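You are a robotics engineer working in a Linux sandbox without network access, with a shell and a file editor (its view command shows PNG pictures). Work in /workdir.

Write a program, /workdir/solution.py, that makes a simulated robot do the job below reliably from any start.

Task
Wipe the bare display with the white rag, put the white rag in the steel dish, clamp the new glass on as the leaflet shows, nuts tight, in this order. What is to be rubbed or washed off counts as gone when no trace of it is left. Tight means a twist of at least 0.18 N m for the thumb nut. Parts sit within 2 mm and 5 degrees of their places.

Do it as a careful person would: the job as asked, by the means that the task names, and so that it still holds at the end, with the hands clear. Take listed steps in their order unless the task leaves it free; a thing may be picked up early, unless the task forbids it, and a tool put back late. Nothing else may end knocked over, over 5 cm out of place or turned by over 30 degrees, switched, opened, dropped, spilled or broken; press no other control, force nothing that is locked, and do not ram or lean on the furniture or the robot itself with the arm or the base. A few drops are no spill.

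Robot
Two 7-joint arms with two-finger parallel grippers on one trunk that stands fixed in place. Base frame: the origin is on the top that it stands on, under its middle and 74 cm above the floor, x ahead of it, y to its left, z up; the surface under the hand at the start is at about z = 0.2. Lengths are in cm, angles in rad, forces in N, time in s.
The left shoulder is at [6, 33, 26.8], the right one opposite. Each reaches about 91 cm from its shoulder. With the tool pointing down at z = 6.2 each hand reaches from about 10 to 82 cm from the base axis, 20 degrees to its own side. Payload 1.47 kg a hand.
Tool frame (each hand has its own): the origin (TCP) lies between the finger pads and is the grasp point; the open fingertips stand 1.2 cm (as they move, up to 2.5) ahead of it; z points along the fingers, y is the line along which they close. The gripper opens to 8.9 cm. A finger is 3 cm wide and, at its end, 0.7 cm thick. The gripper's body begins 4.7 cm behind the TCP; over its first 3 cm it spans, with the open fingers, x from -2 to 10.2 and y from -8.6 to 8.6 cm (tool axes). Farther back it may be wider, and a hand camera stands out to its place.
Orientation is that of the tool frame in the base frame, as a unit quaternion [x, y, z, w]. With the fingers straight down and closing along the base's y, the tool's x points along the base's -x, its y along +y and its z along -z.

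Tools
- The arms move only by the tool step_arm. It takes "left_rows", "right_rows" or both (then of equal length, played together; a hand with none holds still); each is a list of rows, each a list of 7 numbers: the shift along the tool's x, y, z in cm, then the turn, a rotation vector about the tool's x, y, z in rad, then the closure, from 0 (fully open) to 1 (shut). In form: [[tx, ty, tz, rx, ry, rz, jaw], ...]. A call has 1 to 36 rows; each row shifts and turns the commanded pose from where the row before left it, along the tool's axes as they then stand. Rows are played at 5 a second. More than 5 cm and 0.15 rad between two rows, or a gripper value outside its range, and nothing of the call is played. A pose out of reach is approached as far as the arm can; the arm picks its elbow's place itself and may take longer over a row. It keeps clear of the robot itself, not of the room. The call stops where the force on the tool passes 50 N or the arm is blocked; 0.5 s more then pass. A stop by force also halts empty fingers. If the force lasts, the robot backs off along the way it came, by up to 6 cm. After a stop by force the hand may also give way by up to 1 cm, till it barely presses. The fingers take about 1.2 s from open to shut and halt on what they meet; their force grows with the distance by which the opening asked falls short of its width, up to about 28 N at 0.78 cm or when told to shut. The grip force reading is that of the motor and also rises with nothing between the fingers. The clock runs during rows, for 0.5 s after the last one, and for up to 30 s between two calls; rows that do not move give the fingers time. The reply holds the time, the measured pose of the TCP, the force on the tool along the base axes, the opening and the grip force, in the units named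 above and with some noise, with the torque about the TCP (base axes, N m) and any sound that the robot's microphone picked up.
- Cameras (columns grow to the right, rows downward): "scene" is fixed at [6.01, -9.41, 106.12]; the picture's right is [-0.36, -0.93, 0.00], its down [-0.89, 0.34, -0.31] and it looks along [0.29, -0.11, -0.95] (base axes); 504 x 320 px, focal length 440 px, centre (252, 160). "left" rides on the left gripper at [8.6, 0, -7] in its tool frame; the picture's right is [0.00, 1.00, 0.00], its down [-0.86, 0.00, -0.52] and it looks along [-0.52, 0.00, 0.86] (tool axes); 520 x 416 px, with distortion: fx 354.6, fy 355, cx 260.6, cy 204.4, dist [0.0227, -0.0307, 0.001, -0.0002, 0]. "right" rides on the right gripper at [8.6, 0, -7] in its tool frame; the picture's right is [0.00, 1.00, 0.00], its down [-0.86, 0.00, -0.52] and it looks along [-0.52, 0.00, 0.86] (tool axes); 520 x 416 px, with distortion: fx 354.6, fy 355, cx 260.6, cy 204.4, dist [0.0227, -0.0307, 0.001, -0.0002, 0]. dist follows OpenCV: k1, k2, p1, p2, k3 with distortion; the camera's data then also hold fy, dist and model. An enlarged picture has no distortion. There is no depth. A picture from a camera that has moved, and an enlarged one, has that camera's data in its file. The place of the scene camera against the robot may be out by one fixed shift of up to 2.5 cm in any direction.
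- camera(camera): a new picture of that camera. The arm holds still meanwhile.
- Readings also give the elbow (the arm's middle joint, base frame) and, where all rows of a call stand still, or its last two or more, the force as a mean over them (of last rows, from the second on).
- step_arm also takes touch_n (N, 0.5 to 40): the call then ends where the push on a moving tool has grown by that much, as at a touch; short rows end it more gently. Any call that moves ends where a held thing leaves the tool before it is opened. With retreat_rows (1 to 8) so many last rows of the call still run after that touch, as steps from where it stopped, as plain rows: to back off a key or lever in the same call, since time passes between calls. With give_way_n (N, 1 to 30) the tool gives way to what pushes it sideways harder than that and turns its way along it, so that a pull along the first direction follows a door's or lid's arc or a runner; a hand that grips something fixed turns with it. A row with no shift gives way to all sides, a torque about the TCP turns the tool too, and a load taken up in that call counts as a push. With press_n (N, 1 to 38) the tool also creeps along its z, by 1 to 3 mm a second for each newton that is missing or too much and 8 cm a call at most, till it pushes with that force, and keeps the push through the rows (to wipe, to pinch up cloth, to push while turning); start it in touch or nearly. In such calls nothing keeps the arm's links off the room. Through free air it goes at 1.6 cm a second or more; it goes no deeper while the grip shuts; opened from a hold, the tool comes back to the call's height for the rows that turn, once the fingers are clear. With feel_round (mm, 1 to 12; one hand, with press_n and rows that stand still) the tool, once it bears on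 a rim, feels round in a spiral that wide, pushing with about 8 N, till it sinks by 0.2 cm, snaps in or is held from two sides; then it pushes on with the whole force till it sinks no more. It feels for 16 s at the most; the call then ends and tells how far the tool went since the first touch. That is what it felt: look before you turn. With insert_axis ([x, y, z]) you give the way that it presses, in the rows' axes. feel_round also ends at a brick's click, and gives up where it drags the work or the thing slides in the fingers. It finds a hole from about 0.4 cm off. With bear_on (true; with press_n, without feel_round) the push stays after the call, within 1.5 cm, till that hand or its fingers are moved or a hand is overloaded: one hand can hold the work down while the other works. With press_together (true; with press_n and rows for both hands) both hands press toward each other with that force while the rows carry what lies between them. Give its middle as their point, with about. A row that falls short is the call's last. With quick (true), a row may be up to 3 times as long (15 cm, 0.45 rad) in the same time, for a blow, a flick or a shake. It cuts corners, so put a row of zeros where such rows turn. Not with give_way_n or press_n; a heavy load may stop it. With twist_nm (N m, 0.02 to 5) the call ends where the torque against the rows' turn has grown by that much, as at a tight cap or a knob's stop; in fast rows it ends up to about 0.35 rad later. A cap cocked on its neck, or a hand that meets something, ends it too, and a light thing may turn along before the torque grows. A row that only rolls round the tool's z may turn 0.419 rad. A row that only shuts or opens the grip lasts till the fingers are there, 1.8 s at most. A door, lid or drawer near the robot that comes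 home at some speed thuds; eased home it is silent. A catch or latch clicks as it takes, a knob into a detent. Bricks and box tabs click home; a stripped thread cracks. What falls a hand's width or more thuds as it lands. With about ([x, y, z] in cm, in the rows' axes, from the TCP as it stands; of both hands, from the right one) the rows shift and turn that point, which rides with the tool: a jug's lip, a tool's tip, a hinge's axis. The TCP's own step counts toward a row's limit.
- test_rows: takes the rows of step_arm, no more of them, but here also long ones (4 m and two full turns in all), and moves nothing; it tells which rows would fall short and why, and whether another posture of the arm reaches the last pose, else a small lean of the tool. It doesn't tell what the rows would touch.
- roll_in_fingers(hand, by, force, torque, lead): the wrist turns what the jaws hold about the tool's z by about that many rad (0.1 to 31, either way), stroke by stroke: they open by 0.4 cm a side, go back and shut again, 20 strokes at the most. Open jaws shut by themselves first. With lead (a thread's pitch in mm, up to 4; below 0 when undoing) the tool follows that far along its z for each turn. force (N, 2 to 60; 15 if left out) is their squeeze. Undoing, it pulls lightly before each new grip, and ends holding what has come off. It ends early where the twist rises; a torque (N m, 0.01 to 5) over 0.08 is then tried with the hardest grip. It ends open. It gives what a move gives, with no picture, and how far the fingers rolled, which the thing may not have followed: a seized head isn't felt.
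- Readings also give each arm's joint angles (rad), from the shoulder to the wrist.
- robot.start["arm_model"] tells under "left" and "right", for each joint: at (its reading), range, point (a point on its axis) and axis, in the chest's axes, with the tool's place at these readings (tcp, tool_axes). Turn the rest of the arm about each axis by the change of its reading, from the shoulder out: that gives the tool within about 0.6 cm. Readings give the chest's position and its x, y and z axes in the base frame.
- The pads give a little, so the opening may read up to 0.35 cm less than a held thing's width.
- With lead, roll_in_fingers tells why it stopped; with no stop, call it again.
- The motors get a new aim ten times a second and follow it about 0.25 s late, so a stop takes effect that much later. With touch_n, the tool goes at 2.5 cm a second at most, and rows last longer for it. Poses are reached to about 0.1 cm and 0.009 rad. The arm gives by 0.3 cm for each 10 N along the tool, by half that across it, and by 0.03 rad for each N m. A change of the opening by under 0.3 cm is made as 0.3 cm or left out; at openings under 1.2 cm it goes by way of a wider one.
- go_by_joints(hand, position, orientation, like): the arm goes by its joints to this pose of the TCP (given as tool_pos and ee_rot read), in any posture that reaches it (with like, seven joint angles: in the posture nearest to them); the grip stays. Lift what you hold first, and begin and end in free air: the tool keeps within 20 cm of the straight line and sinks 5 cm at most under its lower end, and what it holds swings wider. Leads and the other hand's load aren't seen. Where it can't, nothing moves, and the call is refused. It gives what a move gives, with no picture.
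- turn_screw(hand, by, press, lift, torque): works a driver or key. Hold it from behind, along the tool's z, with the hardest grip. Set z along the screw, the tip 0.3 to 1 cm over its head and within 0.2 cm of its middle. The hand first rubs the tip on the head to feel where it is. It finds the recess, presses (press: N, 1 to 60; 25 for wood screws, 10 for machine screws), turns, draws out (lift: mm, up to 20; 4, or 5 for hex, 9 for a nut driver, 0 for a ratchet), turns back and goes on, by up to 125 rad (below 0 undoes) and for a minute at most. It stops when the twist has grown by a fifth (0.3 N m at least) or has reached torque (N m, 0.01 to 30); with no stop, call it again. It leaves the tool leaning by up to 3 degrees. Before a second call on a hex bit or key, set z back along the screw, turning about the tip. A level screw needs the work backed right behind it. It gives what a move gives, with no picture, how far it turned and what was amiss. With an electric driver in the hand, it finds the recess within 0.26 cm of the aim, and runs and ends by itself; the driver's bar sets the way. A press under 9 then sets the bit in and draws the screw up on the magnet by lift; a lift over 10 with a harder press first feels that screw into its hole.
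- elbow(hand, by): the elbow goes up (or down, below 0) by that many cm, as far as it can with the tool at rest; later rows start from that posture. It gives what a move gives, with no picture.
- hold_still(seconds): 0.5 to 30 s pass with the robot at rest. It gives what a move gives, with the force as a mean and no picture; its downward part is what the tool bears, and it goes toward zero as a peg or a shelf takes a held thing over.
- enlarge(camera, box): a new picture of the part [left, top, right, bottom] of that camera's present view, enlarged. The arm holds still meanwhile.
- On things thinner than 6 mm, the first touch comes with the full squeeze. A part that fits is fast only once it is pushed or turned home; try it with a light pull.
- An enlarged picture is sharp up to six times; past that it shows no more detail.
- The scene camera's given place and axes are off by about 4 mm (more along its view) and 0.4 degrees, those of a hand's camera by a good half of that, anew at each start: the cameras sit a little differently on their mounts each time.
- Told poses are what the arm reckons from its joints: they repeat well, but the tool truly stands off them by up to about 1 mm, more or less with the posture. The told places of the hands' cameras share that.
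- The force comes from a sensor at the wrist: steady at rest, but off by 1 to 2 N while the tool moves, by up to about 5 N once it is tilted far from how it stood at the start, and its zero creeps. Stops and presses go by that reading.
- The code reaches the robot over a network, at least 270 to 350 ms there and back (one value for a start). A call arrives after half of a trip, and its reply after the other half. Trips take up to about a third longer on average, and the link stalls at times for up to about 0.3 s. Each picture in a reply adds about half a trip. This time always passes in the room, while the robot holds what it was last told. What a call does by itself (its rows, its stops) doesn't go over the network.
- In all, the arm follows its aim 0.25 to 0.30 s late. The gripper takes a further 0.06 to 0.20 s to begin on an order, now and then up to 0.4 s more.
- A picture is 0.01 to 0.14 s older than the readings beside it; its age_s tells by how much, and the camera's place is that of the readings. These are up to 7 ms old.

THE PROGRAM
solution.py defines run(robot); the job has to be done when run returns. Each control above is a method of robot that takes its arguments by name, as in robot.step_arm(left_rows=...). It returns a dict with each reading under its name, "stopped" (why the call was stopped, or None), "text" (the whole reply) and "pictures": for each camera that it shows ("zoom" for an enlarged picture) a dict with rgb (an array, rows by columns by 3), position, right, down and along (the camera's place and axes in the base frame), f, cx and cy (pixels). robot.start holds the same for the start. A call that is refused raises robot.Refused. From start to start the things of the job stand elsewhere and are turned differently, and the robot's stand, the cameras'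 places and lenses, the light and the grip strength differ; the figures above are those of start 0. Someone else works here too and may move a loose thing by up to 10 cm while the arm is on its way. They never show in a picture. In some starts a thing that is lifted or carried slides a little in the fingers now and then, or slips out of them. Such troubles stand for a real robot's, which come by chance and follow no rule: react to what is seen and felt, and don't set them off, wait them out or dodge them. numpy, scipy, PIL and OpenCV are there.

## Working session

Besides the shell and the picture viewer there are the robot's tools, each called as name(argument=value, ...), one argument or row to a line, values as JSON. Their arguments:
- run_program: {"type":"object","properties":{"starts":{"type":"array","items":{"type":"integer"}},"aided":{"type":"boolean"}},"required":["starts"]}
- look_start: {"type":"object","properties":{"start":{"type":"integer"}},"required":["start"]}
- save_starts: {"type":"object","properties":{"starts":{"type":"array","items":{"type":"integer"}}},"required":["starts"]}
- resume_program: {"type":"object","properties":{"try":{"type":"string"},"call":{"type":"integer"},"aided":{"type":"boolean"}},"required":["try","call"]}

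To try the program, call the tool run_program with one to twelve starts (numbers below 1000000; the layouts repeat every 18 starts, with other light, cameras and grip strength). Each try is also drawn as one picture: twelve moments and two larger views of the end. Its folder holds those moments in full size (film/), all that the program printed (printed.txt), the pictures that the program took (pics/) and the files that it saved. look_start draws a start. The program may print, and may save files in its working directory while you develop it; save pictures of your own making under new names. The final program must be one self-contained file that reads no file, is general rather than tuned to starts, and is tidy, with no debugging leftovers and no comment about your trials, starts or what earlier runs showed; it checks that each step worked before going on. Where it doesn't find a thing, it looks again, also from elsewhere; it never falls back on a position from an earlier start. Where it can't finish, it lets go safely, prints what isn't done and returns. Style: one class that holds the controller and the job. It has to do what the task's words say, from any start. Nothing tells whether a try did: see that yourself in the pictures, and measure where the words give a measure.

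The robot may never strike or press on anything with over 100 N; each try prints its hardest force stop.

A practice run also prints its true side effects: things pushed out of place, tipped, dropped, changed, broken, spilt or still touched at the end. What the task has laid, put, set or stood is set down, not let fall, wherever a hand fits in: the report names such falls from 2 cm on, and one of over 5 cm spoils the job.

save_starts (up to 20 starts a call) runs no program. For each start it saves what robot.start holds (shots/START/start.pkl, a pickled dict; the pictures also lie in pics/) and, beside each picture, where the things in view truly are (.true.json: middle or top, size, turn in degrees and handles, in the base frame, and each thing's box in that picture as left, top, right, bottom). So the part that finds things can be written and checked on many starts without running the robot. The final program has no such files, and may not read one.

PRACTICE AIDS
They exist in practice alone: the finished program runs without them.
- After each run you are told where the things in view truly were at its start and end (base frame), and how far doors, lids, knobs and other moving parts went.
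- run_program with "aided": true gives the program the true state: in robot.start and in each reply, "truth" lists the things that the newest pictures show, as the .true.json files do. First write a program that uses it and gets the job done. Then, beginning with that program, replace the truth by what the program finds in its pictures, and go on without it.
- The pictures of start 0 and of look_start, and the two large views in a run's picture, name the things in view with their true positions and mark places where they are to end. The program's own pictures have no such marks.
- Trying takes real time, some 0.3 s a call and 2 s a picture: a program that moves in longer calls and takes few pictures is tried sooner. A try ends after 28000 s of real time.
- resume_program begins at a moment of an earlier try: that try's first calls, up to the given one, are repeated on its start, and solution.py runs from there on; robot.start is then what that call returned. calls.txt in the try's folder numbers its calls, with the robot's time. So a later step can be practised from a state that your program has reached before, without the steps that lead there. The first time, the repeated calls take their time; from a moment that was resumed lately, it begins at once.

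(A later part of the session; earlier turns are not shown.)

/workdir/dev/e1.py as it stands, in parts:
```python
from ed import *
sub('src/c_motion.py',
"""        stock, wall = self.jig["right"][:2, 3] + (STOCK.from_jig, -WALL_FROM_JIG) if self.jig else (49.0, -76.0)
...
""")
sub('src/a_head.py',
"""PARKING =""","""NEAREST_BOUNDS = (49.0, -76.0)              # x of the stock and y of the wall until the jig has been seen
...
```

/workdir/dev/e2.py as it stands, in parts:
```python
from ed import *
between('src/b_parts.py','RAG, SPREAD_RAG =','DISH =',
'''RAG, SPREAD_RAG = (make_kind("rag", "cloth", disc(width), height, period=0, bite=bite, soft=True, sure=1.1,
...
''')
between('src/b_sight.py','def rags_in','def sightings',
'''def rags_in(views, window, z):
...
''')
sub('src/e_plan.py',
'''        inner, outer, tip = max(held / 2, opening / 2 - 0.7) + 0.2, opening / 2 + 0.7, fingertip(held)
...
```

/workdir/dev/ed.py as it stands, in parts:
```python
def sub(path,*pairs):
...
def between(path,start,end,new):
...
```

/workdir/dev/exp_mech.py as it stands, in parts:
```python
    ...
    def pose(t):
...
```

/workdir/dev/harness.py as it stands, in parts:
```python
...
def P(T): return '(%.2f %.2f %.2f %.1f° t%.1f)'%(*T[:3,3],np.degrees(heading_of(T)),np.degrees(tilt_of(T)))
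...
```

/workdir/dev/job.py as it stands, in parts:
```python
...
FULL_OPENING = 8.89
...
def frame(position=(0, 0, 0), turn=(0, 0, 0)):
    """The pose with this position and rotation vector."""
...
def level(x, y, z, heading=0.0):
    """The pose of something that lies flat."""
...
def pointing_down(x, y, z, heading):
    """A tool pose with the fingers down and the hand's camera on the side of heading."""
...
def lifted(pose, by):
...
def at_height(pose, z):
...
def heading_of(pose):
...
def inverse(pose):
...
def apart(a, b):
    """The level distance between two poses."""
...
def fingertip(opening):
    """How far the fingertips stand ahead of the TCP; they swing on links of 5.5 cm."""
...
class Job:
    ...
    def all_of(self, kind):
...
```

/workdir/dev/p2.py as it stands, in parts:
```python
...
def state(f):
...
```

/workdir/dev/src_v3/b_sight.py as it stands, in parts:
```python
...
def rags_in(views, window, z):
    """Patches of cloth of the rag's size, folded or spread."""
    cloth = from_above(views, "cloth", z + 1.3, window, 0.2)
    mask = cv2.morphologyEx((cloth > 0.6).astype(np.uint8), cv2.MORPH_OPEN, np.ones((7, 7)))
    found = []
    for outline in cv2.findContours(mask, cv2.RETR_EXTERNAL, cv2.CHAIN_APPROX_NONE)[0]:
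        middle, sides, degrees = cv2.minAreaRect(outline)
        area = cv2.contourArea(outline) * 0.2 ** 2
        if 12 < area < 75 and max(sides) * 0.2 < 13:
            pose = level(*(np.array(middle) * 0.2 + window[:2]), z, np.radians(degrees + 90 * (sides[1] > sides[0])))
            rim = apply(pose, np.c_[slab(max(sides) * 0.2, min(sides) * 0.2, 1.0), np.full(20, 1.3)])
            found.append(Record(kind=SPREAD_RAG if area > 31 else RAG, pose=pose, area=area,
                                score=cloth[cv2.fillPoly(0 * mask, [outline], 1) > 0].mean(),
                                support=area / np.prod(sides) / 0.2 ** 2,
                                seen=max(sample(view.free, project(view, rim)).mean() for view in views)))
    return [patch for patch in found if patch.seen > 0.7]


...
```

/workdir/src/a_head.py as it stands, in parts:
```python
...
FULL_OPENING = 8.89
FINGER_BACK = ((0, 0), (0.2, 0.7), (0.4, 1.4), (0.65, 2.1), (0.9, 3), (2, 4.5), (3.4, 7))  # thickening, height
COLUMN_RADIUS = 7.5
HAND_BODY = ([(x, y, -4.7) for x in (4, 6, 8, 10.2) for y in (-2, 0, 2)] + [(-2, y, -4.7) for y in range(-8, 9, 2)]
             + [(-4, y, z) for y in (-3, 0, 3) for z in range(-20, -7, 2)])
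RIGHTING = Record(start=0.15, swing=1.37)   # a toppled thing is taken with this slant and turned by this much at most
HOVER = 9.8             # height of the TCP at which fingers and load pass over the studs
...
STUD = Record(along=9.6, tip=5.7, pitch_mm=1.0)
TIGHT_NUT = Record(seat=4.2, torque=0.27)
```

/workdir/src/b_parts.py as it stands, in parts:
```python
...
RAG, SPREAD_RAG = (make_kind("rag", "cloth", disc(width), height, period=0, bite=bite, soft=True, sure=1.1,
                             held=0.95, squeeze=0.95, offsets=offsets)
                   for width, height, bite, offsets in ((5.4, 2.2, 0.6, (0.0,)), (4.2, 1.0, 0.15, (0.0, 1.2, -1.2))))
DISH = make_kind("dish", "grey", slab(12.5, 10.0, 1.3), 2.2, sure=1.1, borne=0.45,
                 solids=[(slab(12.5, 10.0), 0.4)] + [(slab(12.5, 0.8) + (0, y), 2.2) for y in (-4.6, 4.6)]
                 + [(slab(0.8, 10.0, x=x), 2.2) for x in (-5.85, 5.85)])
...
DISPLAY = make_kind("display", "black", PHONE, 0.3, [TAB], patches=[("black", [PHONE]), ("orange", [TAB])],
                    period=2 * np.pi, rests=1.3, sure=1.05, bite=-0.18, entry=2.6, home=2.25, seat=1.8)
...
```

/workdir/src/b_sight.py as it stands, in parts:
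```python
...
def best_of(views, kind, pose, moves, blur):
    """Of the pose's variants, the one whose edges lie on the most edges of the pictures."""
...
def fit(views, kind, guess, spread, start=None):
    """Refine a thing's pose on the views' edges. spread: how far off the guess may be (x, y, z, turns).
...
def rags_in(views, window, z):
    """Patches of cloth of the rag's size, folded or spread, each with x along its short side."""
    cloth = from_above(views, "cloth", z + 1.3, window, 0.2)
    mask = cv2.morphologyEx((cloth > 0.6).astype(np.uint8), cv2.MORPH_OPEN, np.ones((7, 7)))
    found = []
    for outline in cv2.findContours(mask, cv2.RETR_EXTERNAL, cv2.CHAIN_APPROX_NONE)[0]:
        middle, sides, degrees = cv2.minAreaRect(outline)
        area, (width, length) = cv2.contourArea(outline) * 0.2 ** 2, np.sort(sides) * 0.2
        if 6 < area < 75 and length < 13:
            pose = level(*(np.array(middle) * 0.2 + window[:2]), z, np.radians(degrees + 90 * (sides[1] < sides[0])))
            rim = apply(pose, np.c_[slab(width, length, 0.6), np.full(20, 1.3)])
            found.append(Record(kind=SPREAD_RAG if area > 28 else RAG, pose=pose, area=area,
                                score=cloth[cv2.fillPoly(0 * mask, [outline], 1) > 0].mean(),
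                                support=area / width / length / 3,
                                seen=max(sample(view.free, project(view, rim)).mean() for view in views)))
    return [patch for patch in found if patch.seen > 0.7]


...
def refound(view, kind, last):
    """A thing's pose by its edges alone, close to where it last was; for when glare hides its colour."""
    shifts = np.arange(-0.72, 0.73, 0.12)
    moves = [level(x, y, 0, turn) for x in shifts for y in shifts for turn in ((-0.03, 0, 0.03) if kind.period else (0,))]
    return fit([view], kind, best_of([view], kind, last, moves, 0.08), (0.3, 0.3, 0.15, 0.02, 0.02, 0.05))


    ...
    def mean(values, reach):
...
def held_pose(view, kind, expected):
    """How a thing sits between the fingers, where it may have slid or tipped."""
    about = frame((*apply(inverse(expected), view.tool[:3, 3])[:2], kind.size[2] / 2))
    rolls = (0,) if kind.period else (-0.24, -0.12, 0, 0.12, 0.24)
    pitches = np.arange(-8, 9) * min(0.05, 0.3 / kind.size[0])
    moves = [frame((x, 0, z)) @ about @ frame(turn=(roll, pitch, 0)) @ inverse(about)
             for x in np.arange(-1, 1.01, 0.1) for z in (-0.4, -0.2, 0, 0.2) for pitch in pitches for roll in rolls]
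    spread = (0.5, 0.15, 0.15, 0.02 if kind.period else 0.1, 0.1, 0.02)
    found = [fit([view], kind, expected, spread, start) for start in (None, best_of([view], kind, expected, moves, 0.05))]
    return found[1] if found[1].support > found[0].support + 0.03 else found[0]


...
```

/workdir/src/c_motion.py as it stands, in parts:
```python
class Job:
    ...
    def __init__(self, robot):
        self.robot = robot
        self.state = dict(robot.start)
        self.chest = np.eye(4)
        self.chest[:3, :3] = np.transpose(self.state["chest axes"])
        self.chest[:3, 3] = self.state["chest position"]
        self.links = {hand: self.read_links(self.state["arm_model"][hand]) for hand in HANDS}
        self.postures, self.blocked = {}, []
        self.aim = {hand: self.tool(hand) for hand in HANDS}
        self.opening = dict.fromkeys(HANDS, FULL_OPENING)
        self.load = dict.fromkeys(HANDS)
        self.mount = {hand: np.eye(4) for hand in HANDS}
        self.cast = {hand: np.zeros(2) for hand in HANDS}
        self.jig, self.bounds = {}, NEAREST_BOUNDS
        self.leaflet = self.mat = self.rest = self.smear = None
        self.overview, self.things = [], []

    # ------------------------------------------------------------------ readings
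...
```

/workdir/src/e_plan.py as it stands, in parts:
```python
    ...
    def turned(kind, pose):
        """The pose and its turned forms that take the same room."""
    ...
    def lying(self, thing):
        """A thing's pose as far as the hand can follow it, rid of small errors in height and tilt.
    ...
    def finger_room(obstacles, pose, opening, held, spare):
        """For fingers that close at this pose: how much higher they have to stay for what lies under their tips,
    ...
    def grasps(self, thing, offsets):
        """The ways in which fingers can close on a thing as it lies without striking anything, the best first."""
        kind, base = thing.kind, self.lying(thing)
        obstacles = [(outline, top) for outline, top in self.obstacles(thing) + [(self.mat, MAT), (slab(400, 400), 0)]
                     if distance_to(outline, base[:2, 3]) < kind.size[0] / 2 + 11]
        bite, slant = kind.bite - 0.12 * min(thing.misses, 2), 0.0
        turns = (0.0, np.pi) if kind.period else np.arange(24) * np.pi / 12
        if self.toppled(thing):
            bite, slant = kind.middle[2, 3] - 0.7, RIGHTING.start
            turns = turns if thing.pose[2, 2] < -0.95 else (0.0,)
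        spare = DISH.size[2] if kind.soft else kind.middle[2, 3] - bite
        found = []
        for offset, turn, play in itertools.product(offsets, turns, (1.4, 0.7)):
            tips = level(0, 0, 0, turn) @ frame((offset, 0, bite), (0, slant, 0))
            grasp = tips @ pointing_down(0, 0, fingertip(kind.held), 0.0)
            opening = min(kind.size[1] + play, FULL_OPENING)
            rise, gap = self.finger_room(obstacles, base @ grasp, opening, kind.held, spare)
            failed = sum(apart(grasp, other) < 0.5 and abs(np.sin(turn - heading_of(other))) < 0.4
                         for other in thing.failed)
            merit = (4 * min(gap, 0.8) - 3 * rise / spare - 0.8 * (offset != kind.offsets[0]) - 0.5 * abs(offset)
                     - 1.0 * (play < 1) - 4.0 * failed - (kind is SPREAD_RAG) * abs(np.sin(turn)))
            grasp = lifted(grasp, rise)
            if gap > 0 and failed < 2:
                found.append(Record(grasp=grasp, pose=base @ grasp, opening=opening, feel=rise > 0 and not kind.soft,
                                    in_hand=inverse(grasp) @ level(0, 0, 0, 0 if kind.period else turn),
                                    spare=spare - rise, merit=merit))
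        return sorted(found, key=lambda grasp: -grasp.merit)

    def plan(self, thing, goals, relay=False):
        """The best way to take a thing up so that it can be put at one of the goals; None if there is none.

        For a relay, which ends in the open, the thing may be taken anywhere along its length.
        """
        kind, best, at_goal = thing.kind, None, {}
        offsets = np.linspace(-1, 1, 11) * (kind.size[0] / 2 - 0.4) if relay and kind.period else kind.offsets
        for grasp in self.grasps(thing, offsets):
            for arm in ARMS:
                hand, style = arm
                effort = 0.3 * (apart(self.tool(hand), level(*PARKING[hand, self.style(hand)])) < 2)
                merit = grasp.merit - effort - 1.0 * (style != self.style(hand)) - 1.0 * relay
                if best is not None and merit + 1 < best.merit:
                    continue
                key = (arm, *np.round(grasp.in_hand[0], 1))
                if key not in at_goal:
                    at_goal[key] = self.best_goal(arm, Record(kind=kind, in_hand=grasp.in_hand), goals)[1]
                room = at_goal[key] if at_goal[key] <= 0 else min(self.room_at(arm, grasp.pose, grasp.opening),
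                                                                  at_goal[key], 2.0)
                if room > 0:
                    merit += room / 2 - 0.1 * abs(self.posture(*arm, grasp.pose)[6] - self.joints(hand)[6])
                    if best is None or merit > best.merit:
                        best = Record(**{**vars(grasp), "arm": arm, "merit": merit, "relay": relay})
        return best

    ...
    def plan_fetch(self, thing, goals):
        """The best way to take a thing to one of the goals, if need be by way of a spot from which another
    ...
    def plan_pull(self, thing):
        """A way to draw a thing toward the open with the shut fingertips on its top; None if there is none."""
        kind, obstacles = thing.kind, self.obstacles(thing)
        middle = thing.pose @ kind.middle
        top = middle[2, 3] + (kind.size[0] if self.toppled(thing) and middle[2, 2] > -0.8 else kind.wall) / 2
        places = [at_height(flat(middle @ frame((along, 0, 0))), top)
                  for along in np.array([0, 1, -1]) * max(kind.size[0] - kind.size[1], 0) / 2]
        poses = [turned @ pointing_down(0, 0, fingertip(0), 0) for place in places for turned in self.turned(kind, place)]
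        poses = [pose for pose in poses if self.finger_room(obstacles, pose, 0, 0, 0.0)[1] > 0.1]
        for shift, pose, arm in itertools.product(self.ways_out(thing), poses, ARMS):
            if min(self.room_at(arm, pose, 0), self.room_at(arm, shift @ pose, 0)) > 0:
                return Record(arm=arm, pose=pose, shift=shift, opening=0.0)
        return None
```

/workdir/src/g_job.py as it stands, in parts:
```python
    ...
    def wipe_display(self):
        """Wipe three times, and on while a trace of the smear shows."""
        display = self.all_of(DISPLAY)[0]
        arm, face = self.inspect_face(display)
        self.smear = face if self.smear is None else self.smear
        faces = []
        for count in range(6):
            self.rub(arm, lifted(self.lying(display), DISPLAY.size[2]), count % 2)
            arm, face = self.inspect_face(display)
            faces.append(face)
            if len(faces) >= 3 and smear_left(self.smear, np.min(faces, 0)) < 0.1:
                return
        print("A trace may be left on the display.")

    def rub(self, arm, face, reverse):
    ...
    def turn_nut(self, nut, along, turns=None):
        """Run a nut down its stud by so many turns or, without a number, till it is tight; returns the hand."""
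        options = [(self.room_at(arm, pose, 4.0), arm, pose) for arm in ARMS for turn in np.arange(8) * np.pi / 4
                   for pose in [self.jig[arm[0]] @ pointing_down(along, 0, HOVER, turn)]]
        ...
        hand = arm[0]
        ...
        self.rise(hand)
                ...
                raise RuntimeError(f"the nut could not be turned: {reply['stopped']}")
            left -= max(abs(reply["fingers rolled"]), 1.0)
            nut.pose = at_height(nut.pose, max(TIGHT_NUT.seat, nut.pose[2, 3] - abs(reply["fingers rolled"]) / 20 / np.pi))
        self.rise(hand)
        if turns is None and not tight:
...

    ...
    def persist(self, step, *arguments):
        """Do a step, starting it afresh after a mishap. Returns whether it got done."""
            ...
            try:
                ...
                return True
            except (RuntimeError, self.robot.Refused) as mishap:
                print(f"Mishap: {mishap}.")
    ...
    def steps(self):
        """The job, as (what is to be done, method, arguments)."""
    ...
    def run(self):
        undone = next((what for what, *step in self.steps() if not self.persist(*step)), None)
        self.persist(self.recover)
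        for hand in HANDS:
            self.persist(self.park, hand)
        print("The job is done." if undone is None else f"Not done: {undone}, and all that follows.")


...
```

```bash
cd /workdir/dev && cat > e3.py <<'EOF'
from ed import *
sub('src/b_parts.py','(4.2, 1.0, 0.15, (0.0, 1.2, -1.2))','(4.2, 1.0, 0.03, (0.0, 1.2, -1.2))')
sub('src/b_sight.py','''folded or spread, each with x along its short side.''','''folded or spread.''')
between('src/e_plan.py','''        spare = DISH.size[2] if kind.soft''','''    def plan(self''',
'''        spares = [kind.middle[2, 3] - bite] + [DISH.size[2]] * kind.soft     # cloth may lie on top of other things
        found = []
        for offset, turn, play, spare in itertools.product(offsets, turns, (1.4, 0.7), spares):
            tips = level(0, 0, 0, turn) @ frame((offset, 0, bite), (0, slant, 0))
            grasp = tips @ pointing_down(0, 0, fingertip(kind.held), 0.0)
            opening = min(kind.size[1] + play, FULL_OPENING)
            rise, gap = self.finger_room(obstacles, base @ grasp, opening, kind.held, spare)
            failed = sum(apart(grasp, other) < 0.5 and abs(np.sin(turn - heading_of(other))) < 0.4
                         for other in thing.failed)
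            merit = (4 * min(gap, 0.8) - 3 * rise / spare - 0.8 * (offset != kind.offsets[0]) - 0.5 * abs(offset)
                     - 1.0 * (play < 1) - 4.0 * failed - 3.0 * (spare > spares[0]))
            grasp = lifted(grasp, rise)
            if gap > 0 and failed < 2:
                found.append(Record(grasp=grasp, pose=base @ grasp, opening=opening, feel=rise > 0 and not kind.soft,
                                    in_hand=inverse(grasp) @ level(0, 0, 0, 0 if kind.period else turn),
                                    spare=spare - rise, merit=merit))
        return sorted(found, key=lambda grasp: -grasp.merit)

''')
EOF
python3 e3.py; cd ..; sh dev/build.sh dev; cd dev; cat > p6.py <<'EOF'
from p2 import *
for run,x,y,k in ((432,26,-12,RAG),(433,28,3,SPREAD_RAG),(434,34,-16,RAG),(435,36.4,-25,RAG),(436,23,0,SPREAD_RAG),(437,44,-8,SPREAD_RAG),(438,26,-26,SPREAD_RAG),(439,31,9,SPREAD_RAG),(440,20,2,SPREAD_RAG),(443,14.8,-3.4,SPREAD_RAG)):
    j=state(f'/workdir/runs/035_start{run}/state03.st'); j.bounds=j.jig['right'][:2,3]+(26,-62); t=j.all_of(RAG)[0]; t.kind=k; t.pose=level(x,y,.2); t0=time.time()
    p=j.plan_fetch(t,j.turned(DISPLAY,lifted(j.lying(j.all_of(DISPLAY)[0]),.3)))
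    print(run,p and (p.arm,P(p.pose),'tip %.2f'%(p.pose[2,3]-fingertip(.95)),round(p.opening,1),round(p.merit,2),p.relay),'%.1fs'%(time.time()-t0))
EOF
python3 p6.py; python3 p1.py 2
```

```text
432 (('left', 'upright'), '(26.00 -12.00 3.91 -90.0° t0.0)', 'tip 1.43', np.float64(6.8), np.float64(0.33), False) 0.2s
433 (('left', 'upright'), '(28.00 3.00 4.11 -75.0° t0.0)', 'tip 1.63', np.float64(5.6), np.float64(-0.71), False) 1.7s
434 (('left', 'upright'), '(34.00 -16.00 3.91 -30.0° t0.0)', 'tip 1.43', np.float64(6.8), np.float64(0.25), False) 0.2s
435 (('left', 'upright'), '(36.40 -25.00 3.91 -75.0° t0.0)', 'tip 1.43', np.float64(6.8), np.float64(0.33), False) 0.2s
436 (('left', 'upright'), '(23.00 0.00 4.01 -90.0° t0.0)', 'tip 1.53', np.float64(5.6), np.float64(-0.58), False) 1.3s
437 (('left', 'upright'), '(44.00 -8.00 3.51 -105.0° t0.0)', 'tip 1.03', np.float64(4.9), np.float64(-0.96), False) 1.3s
438 (('left', 'upright'), '(26.00 -26.00 4.31 -90.0° t0.0)', 'tip 1.83', np.float64(5.6), np.float64(-0.99), False) 1.6s
439 (('left', 'upright'), '(31.00 9.00 4.11 -60.0° t0.0)', 'tip 1.63', np.float64(5.6), np.float64(-0.72), False) 1.8s
440 (('left', 'upright'), '(20.00 2.00 4.11 -90.0° t0.0)', 'tip 1.63', np.float64(5.6), np.float64(-0.99), False) 1.4s
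443 (('left', 'upright'), '(14.80 -4.60 2.51 -90.0° t0.0)', 'tip 0.03', np.float64(5.6), np.float64(1.98), False) 0.5s
/017_start13 leaflet (0.53 0.26 0.00 -1.0° t0.0) jig 0.30 dish 0.29 rag 0.22 disp 0.33 glas 0.32 end  0.12 pad 0.13 pres 0.32 wash 0.17 wash 0.20 nut 0.29 nut 0.25 9s
     rag rf o0.0 w1.4 m4.2 | end  rf o0.0 w1.4 m4.2 | disp lu o-0.0 w1.4 m3.8 | glas lu o0.0 w1.4 m4.0 | pad rf o-0.0 w1.4 m4.1 | pres rf o2.4 w1.4 m2.6 | wash rf o-0.0 w1.4 m3.8 FEEL | wash rf o0.0 w1.4 m3.8 FEEL | nut lu o0.0 w1.4 m4.1 | nut lu o0.0 w1.4 m4.2 1s
s/017_start7 leaflet (0.15 0.34 0.00 -1.0° t0.0) jig 0.16 dish 0.42 rag 0.22 disp 0.16 glas 0.18 end  0.42 pad 0.35 pres 0.46 wash 0.34 wash 0.23 nut 0.23 nut 0.22 9s
     rag rf o0.0 w1.4 m4.2 | end  rf o-0.0 w1.4 m4.2 | disp lu o0.0 w1.4 m4.2 | glas rf o0.0 w1.4 m4.1 | pad rf o-0.0 w1.4 m4.2 | pres rf o-7.0 w1.4 m-1.9 FEEL | wash rf o0.0 w1.4 m3.8 FEEL | wash rf o0.0 w1.4 m3.8 FEEL | nut rf o-0.0 w1.4 m4.2 | nut rf o0.0 w1.4 m4.2 3s
```

```bash
cd /workdir && awk 'length>120{print FILENAME":"FNR": "length}' src/*.py; python3 -m pyflakes dev/job.py 2>&1 | head; python3 - <<'EOF'
import re,ast
s=open('/workdir/dev/job.py').read(); t=ast.parse(s)
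names=set()
for n in ast.walk(t):
    if isinstance(n,ast.FunctionDef): names.add(n.name)
    if isinstance(n,ast.Name) and isinstance(n.ctx,ast.Store): names.add(n.id)
    if isinstance(n,ast.keyword) and n.arg: names.add(n.arg)
    if isinstance(n,ast.Attribute) and isinstance(n.ctx,ast.Store): names.add(n.attr)
print([n for n in names if len(re.findall(r'\b'+n+r'\b',s))<2])
for f in ast.walk(t):
    if isinstance(f,ast.FunctionDef):
        st={n.id for n in ast.walk(f) if isinstance(n,ast.Name) and isinstance(n.ctx,ast.Store)}|{a.arg for a in f.args.args}
        ld={n.id for n in ast.walk(f) if isinstance(n,ast.Name) and isinstance(n.ctx,ast.Load)}
        if st-ld-{'_','self'}: print(f.name,st-ld-{'_','self'})
EOF
grep -n "area\b" src/*.py | cut -c1-140
```

```text
src/b_sight.py:273: 122
src/b_sight.py:346: 122
src/e_plan.py:197: 122
src/g_job.py:113: 123
python3.13: No module named pyflakes
['interpolation', 'orientation', '__init__', 'return_distances', 'feel_round', 'return_indices', 'borderType']
src/b_sight.py:232:        area, (width, length) = cv2.contourArea(outline) * 0.2 ** 2, np.sort(sides) * 0.2
src/b_sight.py:233:        if 6 < area < 75 and length < 13:
src/b_sight.py:236:            found.append(Record(kind=SPREAD_RAG if area > 28 else RAG, pose=pose, area=area,
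src/b_sight.py:238:                                support=area / width / length / 3,
```

```bash
cd /workdir/dev && cat > e4.py <<'EOF'
from ed import *
sub('src/b_sight.py',
'''    moves = [level(x, y, 0, turn) for x in shifts for y in shifts for turn in ((-0.03, 0, 0.03) if kind.period else (0,))]
''','''    turns = (-0.03, 0, 0.03) if kind.period else (0,)
    moves = [level(x, y, 0, turn) for x in shifts for y in shifts for turn in turns]
''',
'''    found = [fit([view], kind, expected, spread, start) for start in (None, best_of([view], kind, expected, moves, 0.05))]
    return found[1] if found[1].support > found[0].support + 0.03 else found[0]
''','''    unmoved = fit([view], kind, expected, spread)
    moved = fit([view], kind, expected, spread, best_of([view], kind, expected, moves, 0.05))
    return moved if moved.support > unmoved.support + 0.03 else unmoved
''',
''' pose=pose, area=area,
                                score=cloth[cv2.fillPoly(0 * mask, [outline], 1) > 0].mean(),
                                support=area / width / length / 3,
''',''' pose=pose, support=area / width / length / 3,
                                score=cloth[cv2.fillPoly(0 * mask, [outline], 1) > 0].mean(),
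''')
sub('src/e_plan.py',
'''        poses = [turned @ pointing_down(0, 0, fingertip(0), 0) for place in places for turned in self.turned(kind, place)]
''','''        poses = [way @ pointing_down(0, 0, fingertip(0), 0) for place in places for way in self.turned(kind, place)]
''')
sub('src/g_job.py',
'''            left -= max(abs(reply["fingers rolled"]), 1.0)
            nut.pose = at_height(nut.pose, max(TIGHT_NUT.seat, nut.pose[2, 3] - abs(reply["fingers rolled"]) / 20 / np.pi))
''','''            rolled = abs(reply["fingers rolled"])
            left -= max(rolled, 1.0)
            sunk = rolled / (2 * np.pi) * STUD.pitch_mm / 10
            nut.pose = at_height(nut.pose, max(TIGHT_NUT.seat, nut.pose[2, 3] - sunk))
''',
'''        print("A trace may be left on the display.")
''','''        self.undone.append("wiping the last trace off the display")
''',
'''            except (RuntimeError, self.robot.Refused) as mishap:''','''            except (RuntimeError, ValueError, cv2.error, self.robot.Refused) as mishap:''',
'''        undone = next((what for what, *step in self.steps() if not self.persist(*step)), None)
        self.persist(self.recover)
''','''        """Do the steps in their order as far as they succeed, then clear the hands and report."""
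        for what, *step in self.steps():
            if not self.persist(*step):
                self.undone.append(what + ", and all that follows")
                break
        self.persist(self.recover)
''',
'''        print("The job is done." if undone is None else f"Not done: {undone}, and all that follows.")
''','''        print(f"Not done: {'; '.join(self.undone)}." if self.undone else "The job is done.")
''')
sub('src/c_motion.py','''        self.overview, self.things = [], []
''','''        self.overview, self.things, self.undone = [], [], []
''')
sub('src/a_head.py',
'''FINGER_BACK = ((0, 0), (0.2, 0.7), (0.4, 1.4), (0.65, 2.1), (0.9, 3), (2, 4.5), (3.4, 7))  # thickening, height
COLUMN_RADIUS = 7.5
HAND_BODY''','''COLUMN_RADIUS = 7.5
# How much thicker a finger is at a height over its tip, and points on the hand's body in the tool's frame.
FINGER_BACK = ((0, 0), (0.2, 0.7), (0.4, 1.4), (0.65, 2.1), (0.9, 3), (2, 4.5), (3.4, 7))
HAND_BODY''')
EOF
python3 e4.py; cd ..; sh dev/build.sh dev "" "rag=1"; awk 'length>120' src/*.py; sed -n 1,45p src/a_head.py
```

```text
"""Wipe a phone display, put the rag away and clamp a new cover glass onto the display.

Lengths are in cm and angles in rad. Poses are 4 x 4 matrices in the base frame. A part's own
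frame lies in the middle of its underside, x along its length. The jig's frame lies in the
middle of its red bed, x toward the fixed black guide.
"""
import itertools
from types import SimpleNamespace as Record

import cv2
import numpy as np
from scipy.ndimage import distance_transform_edt
from scipy.spatial.transform import Rotation

HANDS = ("left", "right")

# The robot. An arm is "upright" (wrist nearer to the shoulder than the tool, long reach) or
# "folded" (wrist beyond the tool), which lets it work close to its own column.
ARMS = (("right", "folded"), ("left", "upright"), ("right", "upright"))
FULL_OPENING = 8.89
COLUMN_RADIUS = 7.5
# How much thicker a finger is at a height over its tip, and points on the hand's body in the tool's frame.
FINGER_BACK = ((0, 0), (0.2, 0.7), (0.4, 1.4), (0.65, 2.1), (0.9, 3), (2, 4.5), (3.4, 7))
HAND_BODY = ([(x, y, -4.7) for x in (4, 6, 8, 10.2) for y in (-2, 0, 2)] + [(-2, y, -4.7) for y in range(-8, 9, 2)]
             + [(-4, y, z) for y in (-3, 0, 3) for z in range(-20, -7, 2)])
RIGHTING = Record(start=0.15, swing=1.37)   # a toppled thing is taken with this slant and turned by this much at most
HOVER = 9.8             # height of the TCP at which fingers and load pass over the studs
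WALL_FROM_JIG = 62.0    # free room to the right of the jig
STOCK = Record(from_jig=26.0, height=10.0)  # the back of the bench, which the wrist stays over or in front of
NEAREST_BOUNDS = (49.0, -76.0)              # x of the stock and y of the wall until the jig has been seen
PARKING = {ARMS[0]: (14.0, -57.0, 11.0), ARMS[1]: (28.0, 48.0, 22.0), ARMS[2]: (28.0, -56.0, 30.0)}

# The bench.
MAT = 0.2                           # height of the blue mat over the table
MAT_TINT = np.array([-0.70, 0.19])  # its log(red / green) and log(blue / green) in white light
BENCH = (0.0, -86.0, 66.0, 44.0)    # the part of the table that is searched: x, y to x, y
LOOKOUTS = ((34.0, 0.0, 32.0), (34.0, 23.0, 32.0), (35.0, -46.0, 32.0), (35.0, -22.0, 32.0))
MORE_LOOKOUTS = ((30.0, -62.0, 26.0), (44.0, -58.0, 28.0), (22.0, -8.0, 24.0), (42.0, 8.0, 28.0))
LEVELS = np.arange(MAT, 5.1, 0.8)   # heights at which a thing is sought once it has fallen or been moved
LEAFLET = Record(width=42.0, height=26.7, slope=np.radians(63))

# The jig.
JIG_TOP = 1.4
JIG_MARK = np.array([(x, y, 0.0) for x in (4.2, 4.6, 5.0) for y in (3.8, 4.1, 4.4)])  # its orange triangle
GUIDE_ALONG = 6.515
```

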